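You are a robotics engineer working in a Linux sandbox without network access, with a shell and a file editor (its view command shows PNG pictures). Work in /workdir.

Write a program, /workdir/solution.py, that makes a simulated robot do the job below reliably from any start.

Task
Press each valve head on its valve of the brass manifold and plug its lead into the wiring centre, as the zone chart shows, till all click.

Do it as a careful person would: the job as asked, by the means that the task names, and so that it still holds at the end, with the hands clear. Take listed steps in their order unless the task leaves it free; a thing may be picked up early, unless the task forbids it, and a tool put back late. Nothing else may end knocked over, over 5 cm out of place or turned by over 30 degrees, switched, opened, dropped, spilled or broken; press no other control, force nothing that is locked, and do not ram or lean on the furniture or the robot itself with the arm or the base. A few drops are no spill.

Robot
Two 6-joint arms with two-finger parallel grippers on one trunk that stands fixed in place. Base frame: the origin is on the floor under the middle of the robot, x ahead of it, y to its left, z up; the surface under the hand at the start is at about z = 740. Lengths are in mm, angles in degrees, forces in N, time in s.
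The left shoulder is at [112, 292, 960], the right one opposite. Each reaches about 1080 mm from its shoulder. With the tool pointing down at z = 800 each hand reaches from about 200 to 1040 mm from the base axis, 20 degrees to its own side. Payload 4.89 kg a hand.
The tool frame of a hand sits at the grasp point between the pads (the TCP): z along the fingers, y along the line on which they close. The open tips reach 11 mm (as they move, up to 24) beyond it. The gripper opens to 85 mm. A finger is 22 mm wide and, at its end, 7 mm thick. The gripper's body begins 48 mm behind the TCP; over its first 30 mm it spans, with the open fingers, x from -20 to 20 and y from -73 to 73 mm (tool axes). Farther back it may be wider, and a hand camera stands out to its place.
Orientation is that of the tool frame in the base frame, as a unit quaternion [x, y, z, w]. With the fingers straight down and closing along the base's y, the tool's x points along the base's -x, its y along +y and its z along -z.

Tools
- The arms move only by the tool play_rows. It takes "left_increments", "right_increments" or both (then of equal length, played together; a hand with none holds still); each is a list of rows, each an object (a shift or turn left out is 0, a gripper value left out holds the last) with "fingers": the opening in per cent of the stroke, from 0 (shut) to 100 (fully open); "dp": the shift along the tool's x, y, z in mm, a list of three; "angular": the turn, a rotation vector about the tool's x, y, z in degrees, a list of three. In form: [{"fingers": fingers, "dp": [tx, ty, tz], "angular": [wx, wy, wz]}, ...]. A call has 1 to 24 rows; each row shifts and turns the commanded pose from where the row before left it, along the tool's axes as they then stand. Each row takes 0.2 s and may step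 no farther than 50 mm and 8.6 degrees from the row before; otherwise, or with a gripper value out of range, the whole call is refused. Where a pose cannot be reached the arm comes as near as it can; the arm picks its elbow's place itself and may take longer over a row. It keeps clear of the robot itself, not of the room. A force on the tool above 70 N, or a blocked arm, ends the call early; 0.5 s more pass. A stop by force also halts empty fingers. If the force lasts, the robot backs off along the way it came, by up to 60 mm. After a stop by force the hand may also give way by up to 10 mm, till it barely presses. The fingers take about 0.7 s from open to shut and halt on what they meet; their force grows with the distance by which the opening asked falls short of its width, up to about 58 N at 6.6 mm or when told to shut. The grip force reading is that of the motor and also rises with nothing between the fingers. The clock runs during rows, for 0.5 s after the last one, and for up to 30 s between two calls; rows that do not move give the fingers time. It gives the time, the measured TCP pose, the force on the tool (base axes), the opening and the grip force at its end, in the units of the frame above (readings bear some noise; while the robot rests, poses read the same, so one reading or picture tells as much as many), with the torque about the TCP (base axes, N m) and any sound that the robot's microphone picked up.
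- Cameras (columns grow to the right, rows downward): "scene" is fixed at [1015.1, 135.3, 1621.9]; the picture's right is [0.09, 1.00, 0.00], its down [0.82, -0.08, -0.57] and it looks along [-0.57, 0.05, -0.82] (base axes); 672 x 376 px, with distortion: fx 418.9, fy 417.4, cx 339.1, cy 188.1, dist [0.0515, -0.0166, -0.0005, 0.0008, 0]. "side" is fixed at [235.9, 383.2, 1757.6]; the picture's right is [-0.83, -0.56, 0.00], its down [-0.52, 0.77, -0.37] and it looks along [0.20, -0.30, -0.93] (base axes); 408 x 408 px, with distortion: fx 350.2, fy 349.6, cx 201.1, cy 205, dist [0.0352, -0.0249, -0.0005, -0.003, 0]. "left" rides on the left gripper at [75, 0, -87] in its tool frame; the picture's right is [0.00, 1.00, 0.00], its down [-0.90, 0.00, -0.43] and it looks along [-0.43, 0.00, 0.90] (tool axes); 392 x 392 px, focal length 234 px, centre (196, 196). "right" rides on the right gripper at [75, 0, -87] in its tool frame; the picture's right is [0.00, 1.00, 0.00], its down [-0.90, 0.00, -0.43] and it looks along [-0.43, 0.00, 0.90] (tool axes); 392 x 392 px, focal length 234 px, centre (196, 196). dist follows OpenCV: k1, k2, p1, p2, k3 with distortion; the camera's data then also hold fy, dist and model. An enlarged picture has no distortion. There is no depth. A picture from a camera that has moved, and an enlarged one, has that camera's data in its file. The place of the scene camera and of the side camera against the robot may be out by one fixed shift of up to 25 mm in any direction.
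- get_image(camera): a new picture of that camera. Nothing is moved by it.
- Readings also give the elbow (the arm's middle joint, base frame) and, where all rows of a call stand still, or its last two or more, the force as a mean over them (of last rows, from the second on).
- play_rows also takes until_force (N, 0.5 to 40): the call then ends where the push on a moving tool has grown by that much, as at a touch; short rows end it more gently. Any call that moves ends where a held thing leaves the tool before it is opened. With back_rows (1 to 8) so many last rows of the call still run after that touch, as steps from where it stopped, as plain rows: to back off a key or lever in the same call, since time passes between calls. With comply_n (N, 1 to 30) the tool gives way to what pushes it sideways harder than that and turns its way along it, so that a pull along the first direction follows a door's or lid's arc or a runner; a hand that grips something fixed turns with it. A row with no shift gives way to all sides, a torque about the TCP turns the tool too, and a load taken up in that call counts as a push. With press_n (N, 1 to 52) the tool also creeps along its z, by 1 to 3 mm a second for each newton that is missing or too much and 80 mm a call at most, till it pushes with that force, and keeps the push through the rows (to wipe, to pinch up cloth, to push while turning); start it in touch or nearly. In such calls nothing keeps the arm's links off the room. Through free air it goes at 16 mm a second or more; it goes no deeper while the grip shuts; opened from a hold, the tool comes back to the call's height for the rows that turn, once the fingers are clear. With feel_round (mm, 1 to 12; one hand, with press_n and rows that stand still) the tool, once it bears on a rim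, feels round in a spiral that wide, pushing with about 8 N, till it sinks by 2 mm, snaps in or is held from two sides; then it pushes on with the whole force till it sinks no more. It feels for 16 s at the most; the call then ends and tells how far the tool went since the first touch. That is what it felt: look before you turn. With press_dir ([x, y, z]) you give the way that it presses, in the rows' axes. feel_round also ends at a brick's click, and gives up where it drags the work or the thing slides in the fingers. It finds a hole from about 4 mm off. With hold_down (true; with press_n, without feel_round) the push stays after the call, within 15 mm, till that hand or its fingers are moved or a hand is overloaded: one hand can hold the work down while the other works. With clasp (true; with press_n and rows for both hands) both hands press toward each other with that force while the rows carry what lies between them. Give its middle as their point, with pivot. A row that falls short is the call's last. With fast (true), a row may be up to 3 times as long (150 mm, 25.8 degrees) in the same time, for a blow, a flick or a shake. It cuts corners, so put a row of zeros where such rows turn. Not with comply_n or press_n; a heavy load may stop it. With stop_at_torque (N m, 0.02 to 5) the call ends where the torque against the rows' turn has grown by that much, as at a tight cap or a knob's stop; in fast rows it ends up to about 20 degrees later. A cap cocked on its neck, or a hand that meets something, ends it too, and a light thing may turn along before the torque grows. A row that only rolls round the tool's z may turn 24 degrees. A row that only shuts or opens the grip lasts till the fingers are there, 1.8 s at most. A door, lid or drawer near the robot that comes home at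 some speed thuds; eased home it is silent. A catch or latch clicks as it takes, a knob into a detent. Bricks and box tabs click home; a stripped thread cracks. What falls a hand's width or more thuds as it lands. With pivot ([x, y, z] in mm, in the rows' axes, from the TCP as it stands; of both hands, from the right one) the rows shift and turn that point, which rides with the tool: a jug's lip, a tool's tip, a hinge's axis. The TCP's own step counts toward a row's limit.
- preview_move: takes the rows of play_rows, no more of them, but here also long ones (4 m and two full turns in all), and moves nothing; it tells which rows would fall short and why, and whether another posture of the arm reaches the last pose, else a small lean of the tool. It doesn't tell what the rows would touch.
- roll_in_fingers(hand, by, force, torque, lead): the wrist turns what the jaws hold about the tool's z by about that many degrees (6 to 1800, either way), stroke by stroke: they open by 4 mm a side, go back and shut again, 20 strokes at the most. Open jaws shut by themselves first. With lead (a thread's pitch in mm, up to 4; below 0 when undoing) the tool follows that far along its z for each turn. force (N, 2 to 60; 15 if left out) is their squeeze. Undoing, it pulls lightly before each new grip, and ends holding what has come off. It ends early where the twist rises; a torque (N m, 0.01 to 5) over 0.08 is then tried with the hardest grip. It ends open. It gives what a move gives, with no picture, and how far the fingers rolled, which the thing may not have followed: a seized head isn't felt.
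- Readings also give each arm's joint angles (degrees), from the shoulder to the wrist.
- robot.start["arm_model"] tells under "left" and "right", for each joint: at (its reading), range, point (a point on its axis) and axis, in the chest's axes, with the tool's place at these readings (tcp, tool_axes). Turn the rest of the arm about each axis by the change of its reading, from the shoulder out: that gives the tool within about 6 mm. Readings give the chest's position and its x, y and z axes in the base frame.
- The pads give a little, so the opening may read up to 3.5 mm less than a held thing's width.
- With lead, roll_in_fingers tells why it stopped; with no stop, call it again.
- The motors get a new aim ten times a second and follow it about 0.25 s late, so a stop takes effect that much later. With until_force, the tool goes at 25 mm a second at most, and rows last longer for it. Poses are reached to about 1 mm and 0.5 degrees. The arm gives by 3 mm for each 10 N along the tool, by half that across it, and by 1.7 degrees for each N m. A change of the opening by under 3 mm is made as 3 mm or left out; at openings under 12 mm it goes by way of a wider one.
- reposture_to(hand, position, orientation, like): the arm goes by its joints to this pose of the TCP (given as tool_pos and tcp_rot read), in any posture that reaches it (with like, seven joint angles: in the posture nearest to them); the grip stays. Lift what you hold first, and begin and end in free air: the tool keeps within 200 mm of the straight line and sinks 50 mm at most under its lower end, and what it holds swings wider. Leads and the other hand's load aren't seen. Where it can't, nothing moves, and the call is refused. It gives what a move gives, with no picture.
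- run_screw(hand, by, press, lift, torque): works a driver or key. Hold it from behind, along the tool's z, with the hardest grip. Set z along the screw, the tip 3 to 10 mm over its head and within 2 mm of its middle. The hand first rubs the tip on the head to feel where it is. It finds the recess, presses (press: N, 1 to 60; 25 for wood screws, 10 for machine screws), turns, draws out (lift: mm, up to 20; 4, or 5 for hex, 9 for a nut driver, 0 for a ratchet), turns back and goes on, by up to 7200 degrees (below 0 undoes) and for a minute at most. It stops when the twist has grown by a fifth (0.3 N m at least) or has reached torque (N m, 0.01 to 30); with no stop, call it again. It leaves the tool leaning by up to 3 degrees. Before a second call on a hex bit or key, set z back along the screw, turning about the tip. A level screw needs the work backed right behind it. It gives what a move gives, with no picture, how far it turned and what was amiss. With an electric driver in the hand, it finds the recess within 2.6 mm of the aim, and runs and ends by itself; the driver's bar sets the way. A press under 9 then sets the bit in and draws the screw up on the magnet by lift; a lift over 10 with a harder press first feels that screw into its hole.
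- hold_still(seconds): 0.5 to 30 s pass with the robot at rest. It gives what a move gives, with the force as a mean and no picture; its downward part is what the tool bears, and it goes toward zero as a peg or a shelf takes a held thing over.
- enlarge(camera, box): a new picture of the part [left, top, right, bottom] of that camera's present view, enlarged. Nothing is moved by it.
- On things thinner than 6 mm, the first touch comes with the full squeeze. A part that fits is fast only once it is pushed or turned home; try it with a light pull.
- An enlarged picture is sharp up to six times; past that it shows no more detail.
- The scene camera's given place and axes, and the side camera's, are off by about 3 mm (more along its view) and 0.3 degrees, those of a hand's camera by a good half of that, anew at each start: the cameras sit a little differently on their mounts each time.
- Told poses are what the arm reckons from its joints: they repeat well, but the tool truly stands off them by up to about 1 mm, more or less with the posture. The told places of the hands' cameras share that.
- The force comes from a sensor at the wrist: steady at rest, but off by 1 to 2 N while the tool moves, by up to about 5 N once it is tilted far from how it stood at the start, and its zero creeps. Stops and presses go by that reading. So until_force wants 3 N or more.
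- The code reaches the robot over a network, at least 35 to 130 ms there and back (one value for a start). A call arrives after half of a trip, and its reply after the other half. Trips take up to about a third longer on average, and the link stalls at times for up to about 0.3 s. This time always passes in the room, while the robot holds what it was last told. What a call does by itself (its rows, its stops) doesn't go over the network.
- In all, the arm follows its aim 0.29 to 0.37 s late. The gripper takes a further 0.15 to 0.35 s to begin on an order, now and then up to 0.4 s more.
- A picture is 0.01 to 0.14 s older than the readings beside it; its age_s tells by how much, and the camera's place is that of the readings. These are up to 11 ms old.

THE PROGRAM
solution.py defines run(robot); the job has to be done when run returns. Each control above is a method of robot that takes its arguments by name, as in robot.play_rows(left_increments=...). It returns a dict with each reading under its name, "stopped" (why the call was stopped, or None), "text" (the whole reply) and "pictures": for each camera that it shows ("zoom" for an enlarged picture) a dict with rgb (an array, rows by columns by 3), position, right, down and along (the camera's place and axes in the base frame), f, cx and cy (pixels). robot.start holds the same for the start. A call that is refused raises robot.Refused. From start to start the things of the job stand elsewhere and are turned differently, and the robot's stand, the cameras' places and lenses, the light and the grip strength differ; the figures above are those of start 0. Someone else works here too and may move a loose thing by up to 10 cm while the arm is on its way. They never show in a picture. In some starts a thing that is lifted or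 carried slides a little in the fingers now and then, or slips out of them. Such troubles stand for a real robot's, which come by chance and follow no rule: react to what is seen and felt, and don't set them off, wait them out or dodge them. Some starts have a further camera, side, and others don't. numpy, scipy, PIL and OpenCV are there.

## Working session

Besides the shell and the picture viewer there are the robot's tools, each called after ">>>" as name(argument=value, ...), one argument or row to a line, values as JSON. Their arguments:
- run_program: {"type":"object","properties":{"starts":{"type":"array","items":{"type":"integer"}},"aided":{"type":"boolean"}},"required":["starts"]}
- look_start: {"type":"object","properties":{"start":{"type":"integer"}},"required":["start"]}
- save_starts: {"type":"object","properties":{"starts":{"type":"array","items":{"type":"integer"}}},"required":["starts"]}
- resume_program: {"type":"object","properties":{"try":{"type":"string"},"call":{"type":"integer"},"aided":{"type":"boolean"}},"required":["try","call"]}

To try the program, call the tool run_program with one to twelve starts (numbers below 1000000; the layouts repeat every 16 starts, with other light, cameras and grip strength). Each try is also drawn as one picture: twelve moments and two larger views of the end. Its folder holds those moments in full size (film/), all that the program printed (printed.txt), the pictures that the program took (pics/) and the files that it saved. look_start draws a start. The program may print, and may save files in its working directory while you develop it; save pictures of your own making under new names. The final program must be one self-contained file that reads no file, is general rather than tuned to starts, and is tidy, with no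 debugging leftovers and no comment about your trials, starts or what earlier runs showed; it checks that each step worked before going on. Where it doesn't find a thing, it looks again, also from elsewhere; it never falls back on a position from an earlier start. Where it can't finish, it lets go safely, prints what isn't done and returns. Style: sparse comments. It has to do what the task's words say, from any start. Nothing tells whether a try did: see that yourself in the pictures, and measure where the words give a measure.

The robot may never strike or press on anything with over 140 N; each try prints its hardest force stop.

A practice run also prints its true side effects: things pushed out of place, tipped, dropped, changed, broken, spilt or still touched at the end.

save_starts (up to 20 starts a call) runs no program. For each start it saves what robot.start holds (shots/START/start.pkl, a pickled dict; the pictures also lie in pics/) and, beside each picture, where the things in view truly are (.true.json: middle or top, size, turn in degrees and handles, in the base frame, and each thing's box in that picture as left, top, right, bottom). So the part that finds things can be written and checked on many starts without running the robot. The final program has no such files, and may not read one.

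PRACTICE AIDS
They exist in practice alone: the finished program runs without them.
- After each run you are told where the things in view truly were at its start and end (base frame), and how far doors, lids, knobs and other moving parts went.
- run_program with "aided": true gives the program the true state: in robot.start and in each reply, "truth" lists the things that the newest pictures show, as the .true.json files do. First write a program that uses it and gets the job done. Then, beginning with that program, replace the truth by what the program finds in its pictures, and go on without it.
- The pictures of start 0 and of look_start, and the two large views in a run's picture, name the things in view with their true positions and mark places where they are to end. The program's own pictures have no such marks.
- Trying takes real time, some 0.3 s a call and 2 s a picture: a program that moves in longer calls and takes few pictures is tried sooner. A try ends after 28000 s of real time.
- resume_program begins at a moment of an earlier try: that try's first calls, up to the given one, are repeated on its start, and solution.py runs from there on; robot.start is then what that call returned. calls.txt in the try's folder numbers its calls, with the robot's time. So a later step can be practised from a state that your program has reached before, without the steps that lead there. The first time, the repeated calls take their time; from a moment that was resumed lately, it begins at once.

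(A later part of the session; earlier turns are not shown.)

View /workdir/tmp/a.png

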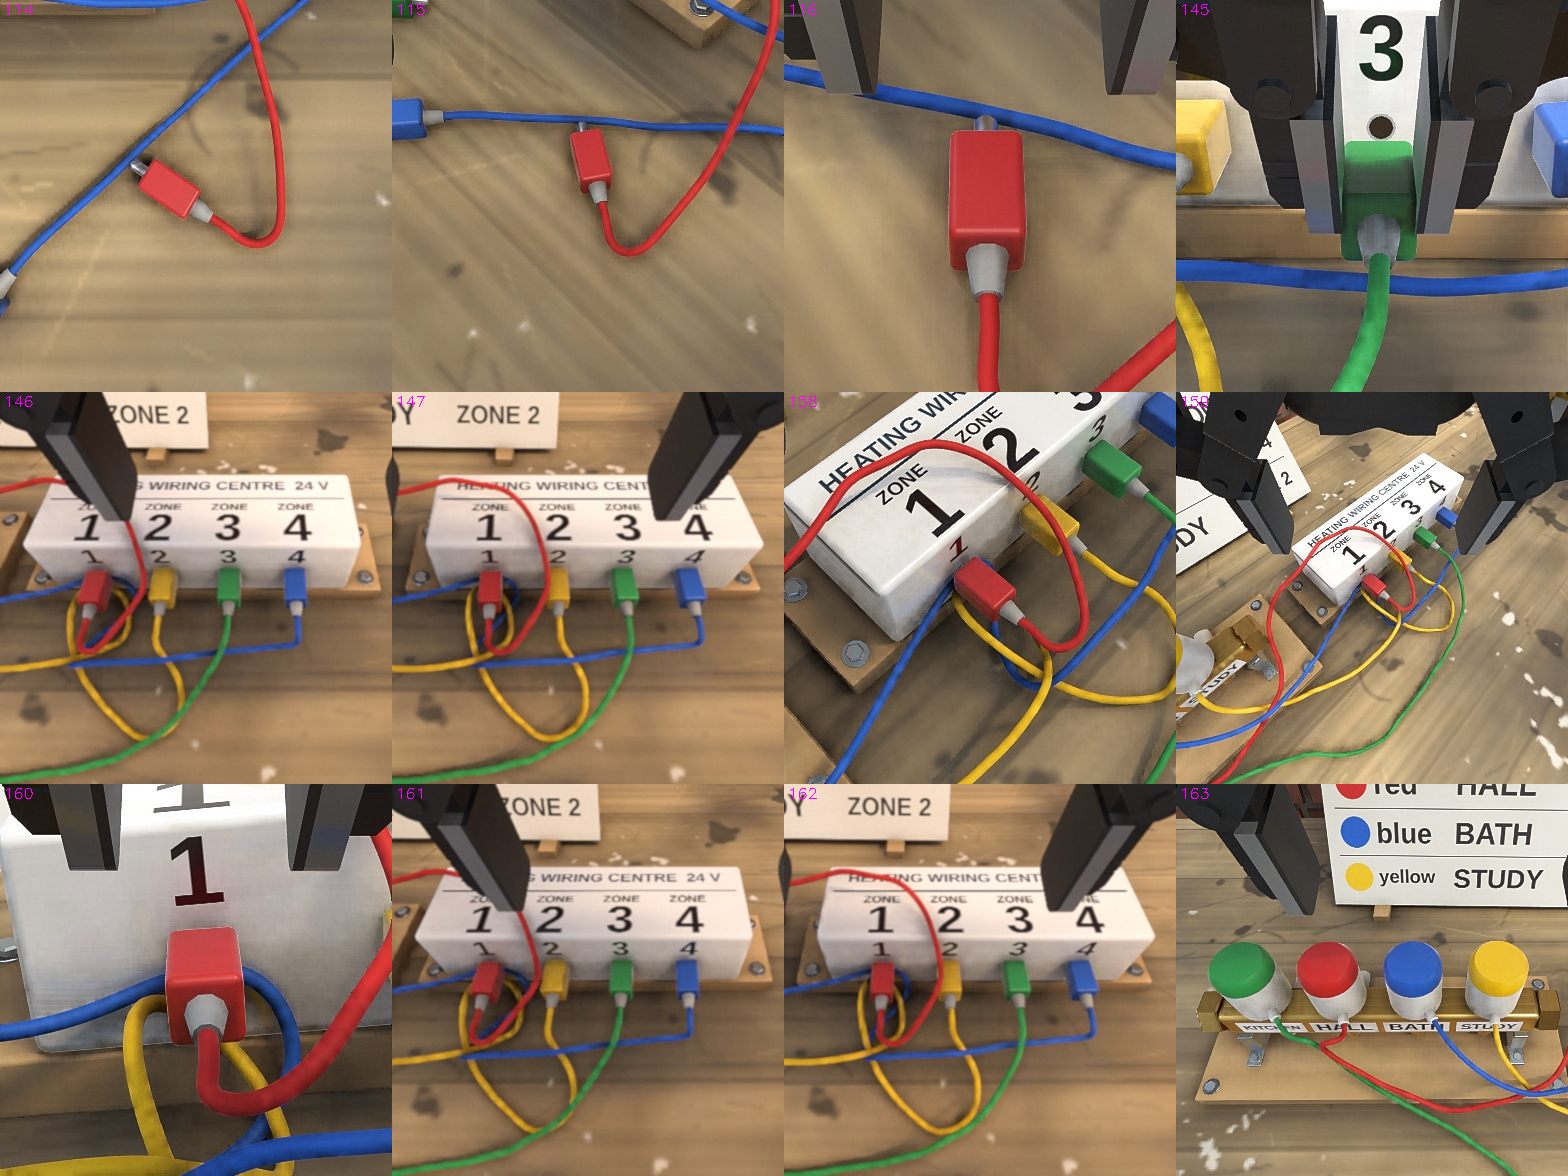

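```bash
cd /workdir && cat dev/show.py dev/hook2.py; cat src/e_plan.py
```

```text
# usage: show.py run cols n1 n2 ... [p]   (raw + optional paint)
exec(open('/workdir/dev/off.py').read())
a=sys.argv[1:]; pt='p' in a; a=[x for x in a if x!='p']
path=sorted(glob.glob(f'/workdir/runs/{a[0]}*/views.pkl'),key=len)[0]; cols=int(a[1]); ns=[int(x) for x in a[2:]]
V=load(path,ns); ims=[]
for n in ns:
    for im in ([raw(V[n]),paint(V[n])] if pt else [raw(V[n])]):
        cv2.putText(im,str(n),(3,14),0,.5,(255,0,255),1); ims.append(im)
while len(ims)%cols: ims.append(ims[0]*0)
cv2.imwrite('/workdir/tmp/a.png',np.vstack([np.hstack(ims[k:k+cols]) for k in range(0,len(ims),cols)]))

# ---- dev hooks
import pickle, traceback, time, inspect as _inspect
np.set_printoptions(precision=1, suppress=True, linewidth=200)
LOG = open('log.txt', 'w')
TR = open('trace.txt', 'w')
def log(*a):
    print(*a, file=LOG, flush=True); print('#', *a, file=TR, flush=True)
ALL, TRUE, NCALL = [], {}, [0]
class Proxy:
    def __init__(s, r): s.r, s.start, s.Refused = r, r.start, r.Refused; s.note(r.start)
    def note(s, out):
        s.fresh = {}
        for t in out.get('truth') or []:
            if 'name' in t: TRUE[t['name']] = t; s.fresh[t['name']] = t
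    def __getattr__(s, name):
        def call(**k):
            out = getattr(s.r, name)(**k); NCALL[0] += 1; s.note(out)
            if name == 'play_rows':
                side = 'left' if 'left_increments' in k else 'right'
                o = {a: b for a, b in k.items() if 'increments' not in a}
                print(NCALL[0], '%.0f' % out['t'], _inspect.stack(0)[4].function if len(_inspect.stack(0)) > 4 else '', side[0], len(k[side + '_increments']), o or '', np.array(out[side + '_tool_pos']), 'F', np.array(out[side + '_contact_force']),
                      'w', out[side + '_gripper_width'], out['stopped'] or '', out.get('heard') or '', file=TR, flush=True)
                if 'out of reach' in out['text']: log('   short @%d' % NCALL[0], [v for k, v in out.items() if 'out of reach' in k])
                if out['stopped']: log('   stop @%d' % NCALL[0], out['stopped'].replace('the force on the tool changed by as much as was asked', 'touch').split(';')[0].replace('stopped in ', '')[:70], np.array(out[side + '_contact_force']))
                if out.get('heard'): log('   heard @%d' % NCALL[0], out['heard'], np.array(out[side + '_contact_force']))
            return out
        return call
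_vi = View.__init__
def _init(s, picture, arm):
    _vi(s, picture, arm)
    s.n = len(ALL)
    ALL.append(dict(pic=picture, side=arm.side, pose=arm.pose, width=arm.width, fix=arm.camera_fix.copy(), white=arm.white.copy(), call=NCALL[0],
                    tag='/'.join(f.function for f in _inspect.stack(0)[2:7]), truth=dict(arm.link.robot.fresh)))
View.__init__ = _init
def spy(name, show=lambda a, r: r, owner=None, before=None):
    f = getattr(owner, name) if owner else globals()[name]
    def g(*a, **k):
        t = time.process_time()
        if before: log(name, '@%d v%d' % (NCALL[0], len(ALL)), before(a))
        try: r = f(*a, **k)
        except Setback as e:
            if owner is not Errand: log(name, '@%d v%d' % (NCALL[0], len(ALL)), 'SETBACK', e)
            raise
        except Exception:
            log(name, 'SETBACK EXC', traceback.format_exc()); raise
        text = show(a, r) if show else None
        if text is not None: log(name, '@%d v%d' % (NCALL[0], len(ALL)), text, '(%.1fs)' % (time.process_time() - t) if time.process_time() - t > 2 else '')
        return r
    if owner: setattr(owner, name, g)
    else: globals()[name] = g
def true_of(t): return TRUE.get(f'{t.colour} valve head' if t.kind == 'head' else f'{t.colour} zone plug')
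def tilt(R): return round(float(np.degrees(np.arccos(np.clip(R[2, 2], -1, 1)))))
def err(t, p=None):
    T = true_of(t)
    return '' if not T else 'err %s T%s/%s' % ((t.p if p is None else p) - T['centre'], T.get('tilt', 0), T.get('yaw'))
def tell(t): return 'None' if t is None else '%s %s tilt %d ax %.0f ex %.0f m %.2f %s' % (t.name, t.p, tilt(t.R), bearing(t.axis), bearing(t.R[:, 0]), t.match, err(t))
spy('__init__', lambda a, r: (a[0].manifold[0], a[0].box[0], a[0].chart[0], a[0].edge, round(bearing(a[0].manifold[1][:, 0]), 2), round(bearing(a[0].box[1][:, 0]), 2), round(bearing(-a[0].chart[1][:, 2]), 2)), Bench)
for n in ('find_fixtures', 'measure_manifold', 'measure_box', 'read_assignment'): spy(n, None, Bench)
spy('survey', lambda a, r: '; '.join('%s%s %s t%d' % (k[1][0], k[0][0], t.p.round().astype(int), tilt(t.R)) + ('' if not true_of(t) or np.linalg.norm(t.p - true_of(t)['centre']) < 5 else ' !' + str(true_of(t)['centre'])) + (' m%.2f' % t.match if t.match < 0.6 else '') for k, t in a[0].things.items() if k not in a[0].fitted), Job)
spy('find', lambda a, r: tell(r), Job)
_in = Job.install
def _install(s, key):
    log('======== @%d v%d' % (NCALL[0], len(ALL)), *key)
    try: _in(s, key)
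    except Setback as e:
        log('SETBACK @%d v%d' % (NCALL[0], len(ALL)), e); raise
    except Exception:
        log('SETBACK EXC', traceback.format_exc()); raise
Job.install = _install
spy('inspect', lambda a, r: 'fitted %d' % len(a[0].fitted), Job)
def _plan(a):
    P = a[0].plan; g = P.goal if P.purpose == 'tow' else holding(within(P.grasp, (P.thing.p, P.thing.R)), P.goal)
    return '%s %s %s cost %.0f open %.0f tilt %d->%d goal %s' % (P.grasp[0], P.arm.side, P.purpose, P.cost, P.opening, 180 - tilt(P.grasp[1]), 180 - tilt(g[1]), P.goal[0])
spy('feasible', lambda a, r: None if r else 'NO', Planner)
spy('escape', lambda a, r: 'done', Arm)
spy('run', None, Errand, _plan)
def _sh(a, r):
    e = a[0]; return 'd %s ang %.1f c %.2f w %.1f | nominal %s | seen %s' % (r[0], r[1], r[2], e.arm.width, err(e.thing, a[1]), err(e.thing, a[1] + r[0])[:22])
spy('sight_hold', _sh, Errand)
spy('grip', lambda a, r: 'w %.1f z %.1f' % (a[0].width, a[0].pose[0][2]) if a[1] == 0 and a[0].width < 14 else None, Arm)
spy('socket_crossed', lambda a, r: 'YES' if r else None, Errand)
spy('press', lambda a, r: '%s off %s F %s' % (r, a[0].arm.pose[0] - a[1], a[0].arm.force), Errand)
spy('way', lambda a, r: 'z %.0f for %d' % (r[0][0][2], a[5]) if a[5] > 120 else None, Planner)
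_run = run
def run(robot):
    try: _run(Proxy(robot))
    except Exception:
        log(traceback.format_exc()); print('EXC', traceback.format_exc()[-300:])
    log('calls', NCALL[0], 'views', len(ALL))
    log('FIX', {v['side']: (v['fix'].tolist(), v['white'].tolist()) for v in ALL})
    for v in ALL:
        v['pic'] = dict(v['pic'], rgb=None, jpg=cv2.imencode('.jpg', np.asarray(v['pic']['rgb']), [cv2.IMWRITE_JPEG_QUALITY, 96, cv2.IMWRITE_JPEG_SAMPLING_FACTOR, cv2.IMWRITE_JPEG_SAMPLING_FACTOR_444])[1])
    pickle.dump(ALL, open('views.pkl', 'wb'))
spy('shed', lambda a, r: r or None, Arm)
spy('dangling', lambda a, r: [p for p, R in r], Planner)
# ---------------------------------------------------------------- planning

Plan = namedtuple('Plan', 'cost arm thing grasp opening width purpose goal')
DETOURS = {'head': {'fit': 0, 'stand': 70, 'lay': 170, 'tow': 300}, 'plug': {'fit': 0, 'lay': 60, 'tow': 90}}
# The mast, both shoulders and the parked arm's upper link, as x, y toward the parked arm, radius and top.
BODY = (0, 0, 45, 1800), (60, -420, 75, 1030), (60, 420, 75, 1030), (175, 347, 70, 1030), (150, 300, 85, 1430)
ROBOT = {side: [obstacle(np.array([x, sign * y, 0]) + drum(radius, 0, top), rounding=1.0) for x, y, radius, top in BODY]
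         for side, sign in (('left', -1), ('right', 1))}


def gripper_spheres(opening):
    """The gripper and its wrist as spheres (x, y, z, radius) in the tool frame."""
    tip, half = finger_reach(opening), opening / 2
    finger = [(x, half + y, tip - z, 0) for x in (-11, 0, 11) for y, z in ((0, 0), (7, 0), (13, 4), (13, 18), (13, 34))]
    finger += [(x, half + y, tip - z, 5) for x in (-17, 0, 17) for y, z in ((4, 47), (17, 47), (31, 48), (31, 70))]
    body = [(0, 0, -68, 26), (82, 0, -100, 27), (55, 0, -105, 24), (-42, 0, -103, 30)]
    body += [(0, 0, z, 46) for z in (-110, -150, -190)] + [(0, 0, -242, 62)]
    return np.array(finger + [(x, -y, z, r) for x, y, z, r in finger] + body, float)


def head_grasps(head):
    """Grasps as (TCP, axes, width, what they allow, cost)."""
    axis = head.axis
    top = Z if abs(axis[2]) < 0.8 else X
    for spin in range(0, 360, 15):
        out = turn(axis, spin) @ frame(axis, top)[:, 0]
        yield head.p + axis * 19, frame(-axis, out), 2 * HEAD_RADIUS, ('fit', 'stand'), 0
        for side in (1, -1):
            R = frame(-out, side * cross(axis, out))
            for raised, aside in ((5, 0), (5, -10), (5, 10), (24, 0)):
                yield head.p + out * raised + R[:, 0] * aside, R, HEAD_LENGTH, ('lay',), 12 + 0.6 * raised + abs(aside)
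            for pitch, offset in itertools.product((30, 40, 50, 60, 70, 90, 110, 135), (9, 14, 3)):
                z = -turn(cross(axis, out), pitch) @ axis
                grip = head.p + axis * (offset if pitch <= 90 else 9 - offset)
                cost = abs(pitch - 52) / 4 + abs(offset - 9) / 2 if pitch <= 70 else abs(offset - 9) / 2
                yield (grip - z * 11, frame(z, side * cross(cross(axis, out), z)), 2 * HEAD_RADIUS,
                       ('stand', 'lay') if pitch <= 70 else ('lay',), cost)


def plug_grasps(plug):
    for out in (plug.R[:, 0], plug.R[:, 1], -plug.R[:, 0], -plug.R[:, 1]):
        for lean, side, depth in itertools.product((12, 20, 30, 42, 0, -15, -30, -45), (1, -1), (5.5, 2.5)):
            z = turn(cross(plug.axis, out), lean) @ -out
            sine, cosine = abs(np.sin(np.radians(lean))), np.cos(np.radians(lean))
            beyond = (depth - 11 * sine) / cosine
            p = plug.p - plug.axis * (1.5 if lean > 0 else 0) - z * (finger_reach(PLUG_WIDTH) - beyond)
            yield (p, frame(z, side * cross(cross(plug.axis, out), z)), PLUG_WIDTH,
                   ('fit', 'lay') if lean > 0 else ('lay',), abs(lean - 12) / 3 + (5.5 - depth) + 8 * (side > 0))
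        # Where there is no room beside it, a plug is taken by its ends, above the pin and the sleeve.
        for lean, side in itertools.product((25, -25, 40, -40, 0), (1, -1)):
            z = turn(plug.axis, lean) @ -out
            yield (plug.p - z * (finger_reach(PLUG_LENGTH) + 5.2), frame(z, side * cross(plug.axis, z)), PLUG_LENGTH,
                   ('lay',), 20 if lean else 28)


def scattered(places, costs, count=8):
    """The indices of some cheap places that lie apart from each other."""
    for _ in range(count):
        best = np.argmin(costs)
        yield best
        costs = np.where(np.linalg.norm(places - places[best], axis=1) < 45, np.inf, costs)


class Planner:
    """Chooses grasps and places for one thing that keep the hand clear of all else on the bench."""

    def __init__(self, bench, thing, others, leads, tried):
        self.bench, self.thing = bench, thing
        self.seated = bench.holds(thing)
        self.partner = next((other for other in others if other.colour == thing.colour), None)
        self.tethered = self.partner is not None and bench.holds(self.partner)
        self.hanging = not thing.match and thing.p[0] < bench.edge + 15 and self.partner is not None
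        self.tried = [plan for plan in tried if plan.thing.name == thing.name]
        self.obstacles = bench.obstacles + sum((other.obstacles() for other in others), [])
        own = leads[thing.colour]
        self.spot_costs = self.rate_spots(np.vstack([own[np.linalg.norm(own - thing.p, axis=1) > 70], np.zeros(3),
                                                     *(leads[colour] for colour in COLOURS if colour != thing.colour)]))

    def rate_spots(self, leads):
        """How ill each spot on the bench suits the thing as a place from which to go on to its home."""
        spots, home = self.bench.spots, self.bench.home(self.thing.kind, self.thing.colour)[0]
        return (45 * ramp(cKDTree(leads).query(spots)[0], 32, 18)
                + 80 * ramp(clearance(spots[:, None], 0, self.obstacles), 80, 30) ** 2
                + np.linalg.norm((spots - self.thing.p)[:, :2], axis=1) / 12
                + np.linalg.norm((spots - home)[:, :2], axis=1) / 25
                + 70 * ramp(-np.sign(home[1]) * spots[:, 1], 100, 260)
                + 40 * ramp(spots[:, 0] - self.bench.edge, 130, 50))

    def hand_costs(self, poses, opening, least=1.5):
        """How near the gripper comes to things in each pose, as a cost; infinite where it would touch."""
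        spheres = gripper_spheres(opening)
        places, turns = (np.array(part) for part in zip(*poses))
        points = places[:, None] + spheres[:, :3] @ turns.transpose(0, 2, 1)
        gap = clearance(points, spheres[:, 3], self.obstacles)
        free = (gap > least) & ((points[..., 2] - spheres[:, 3]).min(axis=1) > TABLE + 1.5)
        return np.where(free, 30 * ramp(gap, 9, 1.5) ** 2 + 4 * ramp(gap, 30, 9), np.inf)

    def arm_cost(self, arm, p, R):
        """How awkward a pose is for an arm, there and at the height that it travels at."""
        cost = 0.0
        for place in (p, at_height(p, max(p[2], TRAVEL_HEIGHT))):
            solved = arm.chain.joints(place, R)
            if solved is None or arm.chain.slack(solved[0]) < 3:
                return np.inf
            elbow, *wrist = solved[1]
            links = np.array([*wrist, (2 * wrist[0] + elbow) / 3, (wrist[0] + 2 * elbow) / 3])
            hand = place + np.array([[0, 0, -60], [0, 0, -150], [0, 0, -242], [70, 0, -100]]) @ R.T
            gap = min(clearance(links[None], 65, self.obstacles)[0], links[:, 2].min() - 80 - TABLE,
                      clearance(np.vstack([links[:3], hand])[None], 70, ROBOT[arm.side])[0])
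            if gap < 0:
                return np.inf
            cost = max(cost, 20 * ramp(arm.chain.slack(solved[0]), 22, 3) + 15 * ramp(gap, 30, 0))
        return cost

    def viewpoints(self, arm, attempt):
        """Three ways to look at the thing from close by that the arm can take, or None."""
        def cost(back, up, aside, yaw):
            pose = looking_at(self.thing.p, back, up, aside, yaw)
            return self.hand_costs([pose], STROKE)[0] + self.arm_cost(arm, *pose)

        wanted = (-45, -105, 15)[attempt % 3]
        options = [[(125, 255, 0, yaw), (0, 255, 0, yaw + 45), (125, 255, 0, yaw + 90)] for yaw in range(-165, 180, 30)]
        costs = [sum(cost(*viewpoint) for viewpoint in option) + abs(option[0][3] - wanted) / 6 for option in options]
        return options[np.argmin(costs)] if np.isfinite(min(costs)) else None

    def snagging(self, leads, p, R, width, opening):
        """The cost of the leads that lie where the fingers go."""
        x, y, z = np.abs((leads - p) @ R + [0, 0, 20]).T
        in_way = (x < 13) & (y > width / 2 - 6) & (y < opening / 2 + 14) & (z < finger_reach(width) + 20)
        failures = sum(np.linalg.norm(p - plan.grasp[0]) < 12 and angle_between(R, plan.grasp[1]) < 14 for plan in self.tried)
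        return 85 * ramp((in_way & (y < opening / 2 + 3)).sum(), 0, 30) + 15 * ramp(in_way.sum(), 0, 40) + 25 * failures

    def approach_costs(self, poses, width, opening):
        return np.max([self.hand_costs([(p - R[:, 2] * back, R) for p, R in poses], span)
                       for back, span in ((0, width), (0, opening), (HOVER / 2, opening), (HOVER, opening))], axis=0)

    def grasps(self, leads):
        """The grasps for which there is room, cheapest first."""
        thing, found = self.thing, []
        options = [grasp for grasp in (head_grasps if thing.kind == 'head' else plug_grasps)(thing) if grasp[1][2, 2] < -0.45]
        leads = np.vstack([*leads.values(), thing.stub() if thing.kind == 'head' else np.zeros(3)])
        for width, (gap, extra) in itertools.product({grasp[2] for grasp in options}, ((9, 0), (4.5, 6))):
            batch, opening = [grasp for grasp in options if grasp[2] == width], width + 2 * gap
            for (p, R, _, purposes, cost), crowding in zip(batch, self.approach_costs([grasp[:2] for grasp in batch], width, opening)):
                if np.isfinite(crowding):
                    cost += crowding + extra + self.snagging(leads, p, R, width, opening) + 40 * abs(R[2, 1])
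                    found.append((cost, (p, R), opening, width, purposes))
        return sorted(found, key=lambda grasp: grasp[0])

    def tows(self, arm, leads):
        """Plans to pinch the thing's lead and pull it out into the open."""
        thing, opening = self.thing, 18.0
        own = leads.get(thing.colour, np.zeros((0, 3)))
        own = own[np.unique(own // 4, axis=0, return_index=True)[1]]
        if len(own) < 10:
            return
        foreign = np.vstack([np.zeros(3), *(points for colour, points in leads.items() if colour != thing.colour)])
        start = thing.placed(np.array([HEAD_RADIUS, 0, STUB_LEVEL]) if thing.kind == 'head' else -Z * PLUG_LENGTH / 2)
        slacks = along_lead(own, start)
        for k in np.unique(own // 10, axis=0, return_index=True)[1]:
            stretch, slack = own[np.linalg.norm(own - own[k], axis=1) < 12], slacks[k]
            middle = stretch.mean(axis=0)
            tether = np.linalg.norm(middle - self.partner.p) if self.partner else LEAD_LENGTH / 2
            if not 25 < slack < 400 or len(stretch) < 5 or tether < 100 * self.tethered:
                continue
            _, extents, (tangent, *_) = np.linalg.svd(stretch - middle, full_matrices=False)
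            p = at_height(middle, max(middle[2] - 4, TABLE + 2) + finger_reach(0))
            for R in (frame(-Z, tangent), frame(-Z, -tangent)) if abs(tangent[2]) < 0.6 else ():
                cost = (slack / 4 + (middle[2] - TABLE) / 2 + 40 * extents[1] / extents[0] + self.arm_cost(arm, p, R)
                        + self.approach_costs([(p, R)], 0, opening)[0] + self.snagging(foreign, p, R, 0, opening))
                if np.isfinite(cost):
                    further, end = self.tow_end(arm, R, *((0, tether - 20) if self.hanging else (slack, LEAD_LENGTH - slack)))
                    if np.isfinite(further):
                        yield Plan(cost + further, arm, thing, (p, R), opening, LEAD_WIDTH, 'tow', (end, R))

    def tow_end(self, arm, R, slack, leash):
        """The cost of the best place to pull a lead to so that its thing trails to an open spot, and that place."""
        spots = self.bench.spots
        ways = spots - at_height(self.thing.p, TABLE - 1)
        ends = spots + unit(ways) * [slack, slack, 0] + Z * 45
        costs = (self.spot_costs / 3 + 35 * (np.linalg.norm(ways, axis=1) < 70)
                 + 50 * ramp(clearance(ends[:, None] - Z * 45, 0, self.obstacles), 80, 30)
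                 + np.where(ends[:, 0] < self.bench.edge + 20, np.inf, 0))
        if self.partner:
            costs += np.maximum(np.linalg.norm(ends - self.partner.p, axis=1) - leash, 0) / 2
        for k in scattered(ends, costs):
            crowding = self.hand_costs([(ends[k], R)], 18)[0]
            if np.isfinite(crowding + self.arm_cost(arm, ends[k], R)):
                return costs[k] + crowding, ends[k]
        return np.inf, None

    def hoist(self, p, R):
        """The pose to which a lead, pinched at p, is raised to bring up what hangs over the bench's edge."""
        ahead = at_height(p - self.partner.p, 0)
        return at_height(self.partner.p + unit(ahead) * min(120, np.linalg.norm(ahead)), TABLE + 320), R

    def dangling(self, arm, start, goal):
        """Poses that lift a held head till its plug swings free, put the plug on a bare spot and lay the lead from there."""
        spots, valve = self.bench.spots, self.bench.home('head', self.thing.colour)
        costs = self.spot_costs + abs(np.linalg.norm((spots - valve[0])[:, :2], axis=1) - 330) / 4
        ends = [(at_height(p, TABLE + 270), R) for p, R in (start, goal)]
        for k in scattered(spots, costs, 20):
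            over = [(spots[k] - valve[1][:, 0] * 40 + Z * (LEAD_LENGTH + more), goal[1]) for more in (110, -10)]
            if np.isfinite(self.arm_cost(arm, *over[0])) and arm.can_pass([ends[0], *over, ends[1]]):
                return [ends[0], *over, ends[1]]
        return ends

    def homes(self):
        """The poses in which the thing can be fitted, with their costs."""
        p, R = self.bench.home(self.thing.kind, self.thing.colour)
        if self.seated:
            return [((p, frame(R[:, 2], self.thing.R[:, 0])), 0)]
        if self.thing.kind == 'plug':
            return [((p, R @ turn(Z, roll)), 0) for roll in (0, 90, 180, 270)]
        return [((p, R @ turn(Z, spin)), abs(spin) / 3) for spin in (0, 15, -15, 25, -30)]

    def places(self, hold, upright):
        """Poses on a bare part of the bench, with their costs."""
        thing, axis = self.thing, hold[1][:, 2]
        up = axis if upright else unit(axis * axis[2] - Z)
        level = frame(up, Y if abs(up[1]) < 0.7 else X).T @ hold[1]
        height = HEAD_LENGTH / 2 if upright else HEAD_RADIUS if thing.kind == 'head' else PLUG_WIDTH / 2
        turns = [turn(Z, yaw) @ level for yaw in range(0, 360, 20)]
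        swings = [abs(bearing(R[:, 2])) if thing.kind == 'plug' else angle_between(R, thing.R) for R in turns]
        if thing.kind == 'head' and not upright:
            # The hand that stands a head up leans in over its cap, and has most room for that along the bench.
            swings = [swing + 600 * ramp(abs(abs(bearing(R[:, 2])) - 105), 20, 60) for swing, R in zip(swings, turns)]
        return [((self.bench.spots[k] + Z * height, R), self.spot_costs[k] + swing / 6)
                for k in scattered(self.bench.spots, self.spot_costs) for R, swing in zip(turns, swings)]

    def best_goal(self, arm, grasp, width, purpose):
        hold = within(grasp, (self.thing.p, self.thing.R))
        goals = self.homes() if purpose == 'fit' else self.places(hold, purpose == 'stand')
        poses = [holding(hold, goal) for goal, _ in goals]
        costs = np.array([cost for _, cost in goals]) + np.max(
            [self.hand_costs([(p - R[:, 2] * back, R) for p, R in poses], width + RELEASE, least=0.5)
             for back in (0, HOVER)], axis=0)
        roll = arm.chain.joints(*grasp)[0][5]
        best = (np.inf, None)
        for k in np.argsort(costs)[:40]:
            if costs[k] < best[0]:
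                cost = costs[k] + self.arm_cost(arm, *poses[k])
                if cost < best[0]:
                    cost += 40 * ramp(abs(arm.chain.joints(*poses[k])[0][5] - roll), 140, 300)
                    best = min(best, (cost, goals[k][0]), key=lambda option: option[0])
        return best

    def plans(self, arms, leads):
        """Ways to fit the thing, or else to bring it into a pose from which it can be fitted; the best first."""
        grasps, plans = self.grasps(leads) if self.thing.match else [], []
        detours = sorted((detour + 35 * sum(plan.purpose == purpose for plan in self.tried), purpose)
                         for purpose, detour in DETOURS[self.thing.kind].items() if purpose == 'fit' or not self.seated)
        for (detour, purpose), arm in itertools.product(detours, arms):
            if any(plan.cost < detour for plan in plans):
                break
            if purpose == 'tow':
                plans += [plan._replace(cost=detour + plan.cost) for plan in self.tows(arm, leads)]
            usable = ((cost + self.arm_cost(arm, *grasp), grasp, opening, width)
                      for cost, grasp, opening, width, purposes in grasps if purpose in purposes)
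            usable = sorted(itertools.islice((option for option in usable if np.isfinite(option[0])), 40),
                            key=lambda option: option[0])
            for cost, grasp, opening, width in usable[:24 if purpose == 'fit' else 6]:
                further, goal = self.best_goal(arm, grasp, width, purpose)
                if goal is not None:
                    plans.append(Plan(detour + cost + further, arm, self.thing, grasp, opening, width, purpose, goal))
        return sorted(plans, key=lambda plan: plan.cost)

    def feasible(self, plan):
        """Whether the robot agrees that the arm gets to the grasp, on to the goal and away again."""
        arm, (p0, R0) = plan.arm, plan.grasp
        hold = within(plan.grasp, (self.thing.p, self.thing.R))
        p1, R1 = plan.goal if plan.purpose == 'tow' else holding(hold, plan.goal)
        height, clear = max(p0[2], p1[2]) + 60, p1 - R1[:, 2] * HOVER
        goals = [plan.grasp, (at_height(p0, height), R0), (at_height(p1, height), R1), (p1, R1), (clear, R1),
                 (at_height(clear, max(clear[2], TRAVEL_HEIGHT)), R1)]
        try:
            return arm.can_pass(arm.overhead(p0 - R0[:, 2] * HOVER, R0) + goals)
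        except Setback:
            return False

    def way(self, arm, hold, width, goal, wanted):
        """A clear way for the held thing to a tool pose: up, across as near the wanted height as can be, and down."""
        (p0, R0), (p1, R1) = arm.aim, goal
        radius = 36 if self.thing.kind == 'head' else 26
        for height in sorted((40, 65, 90, 120, 150, 190, 240, 330), key=lambda height: abs(height - wanted)):
            z = max(TABLE + 30 + height, p0[2], p1[2])
            ends = (at_height(p0, z), R0), (at_height(p1, z), R1)
            poses = arm.chain.route(*ends, step=12)
            if poses and (z <= TRAVEL_HEIGHT or arm.can_pass([*ends, goal])):
                held = np.array([p + R @ hold[0] for p, R in poses])
                gaps = clearance(held[:, None], radius, self.obstacles)
                if gaps.min() > min(8, gaps[-1] - 1) and self.hand_costs(poses, width, least=8).max() < np.inf:
                    return [*ends, goal]
        raise Setback(f'there is no clear way for the {self.thing.name}')
```

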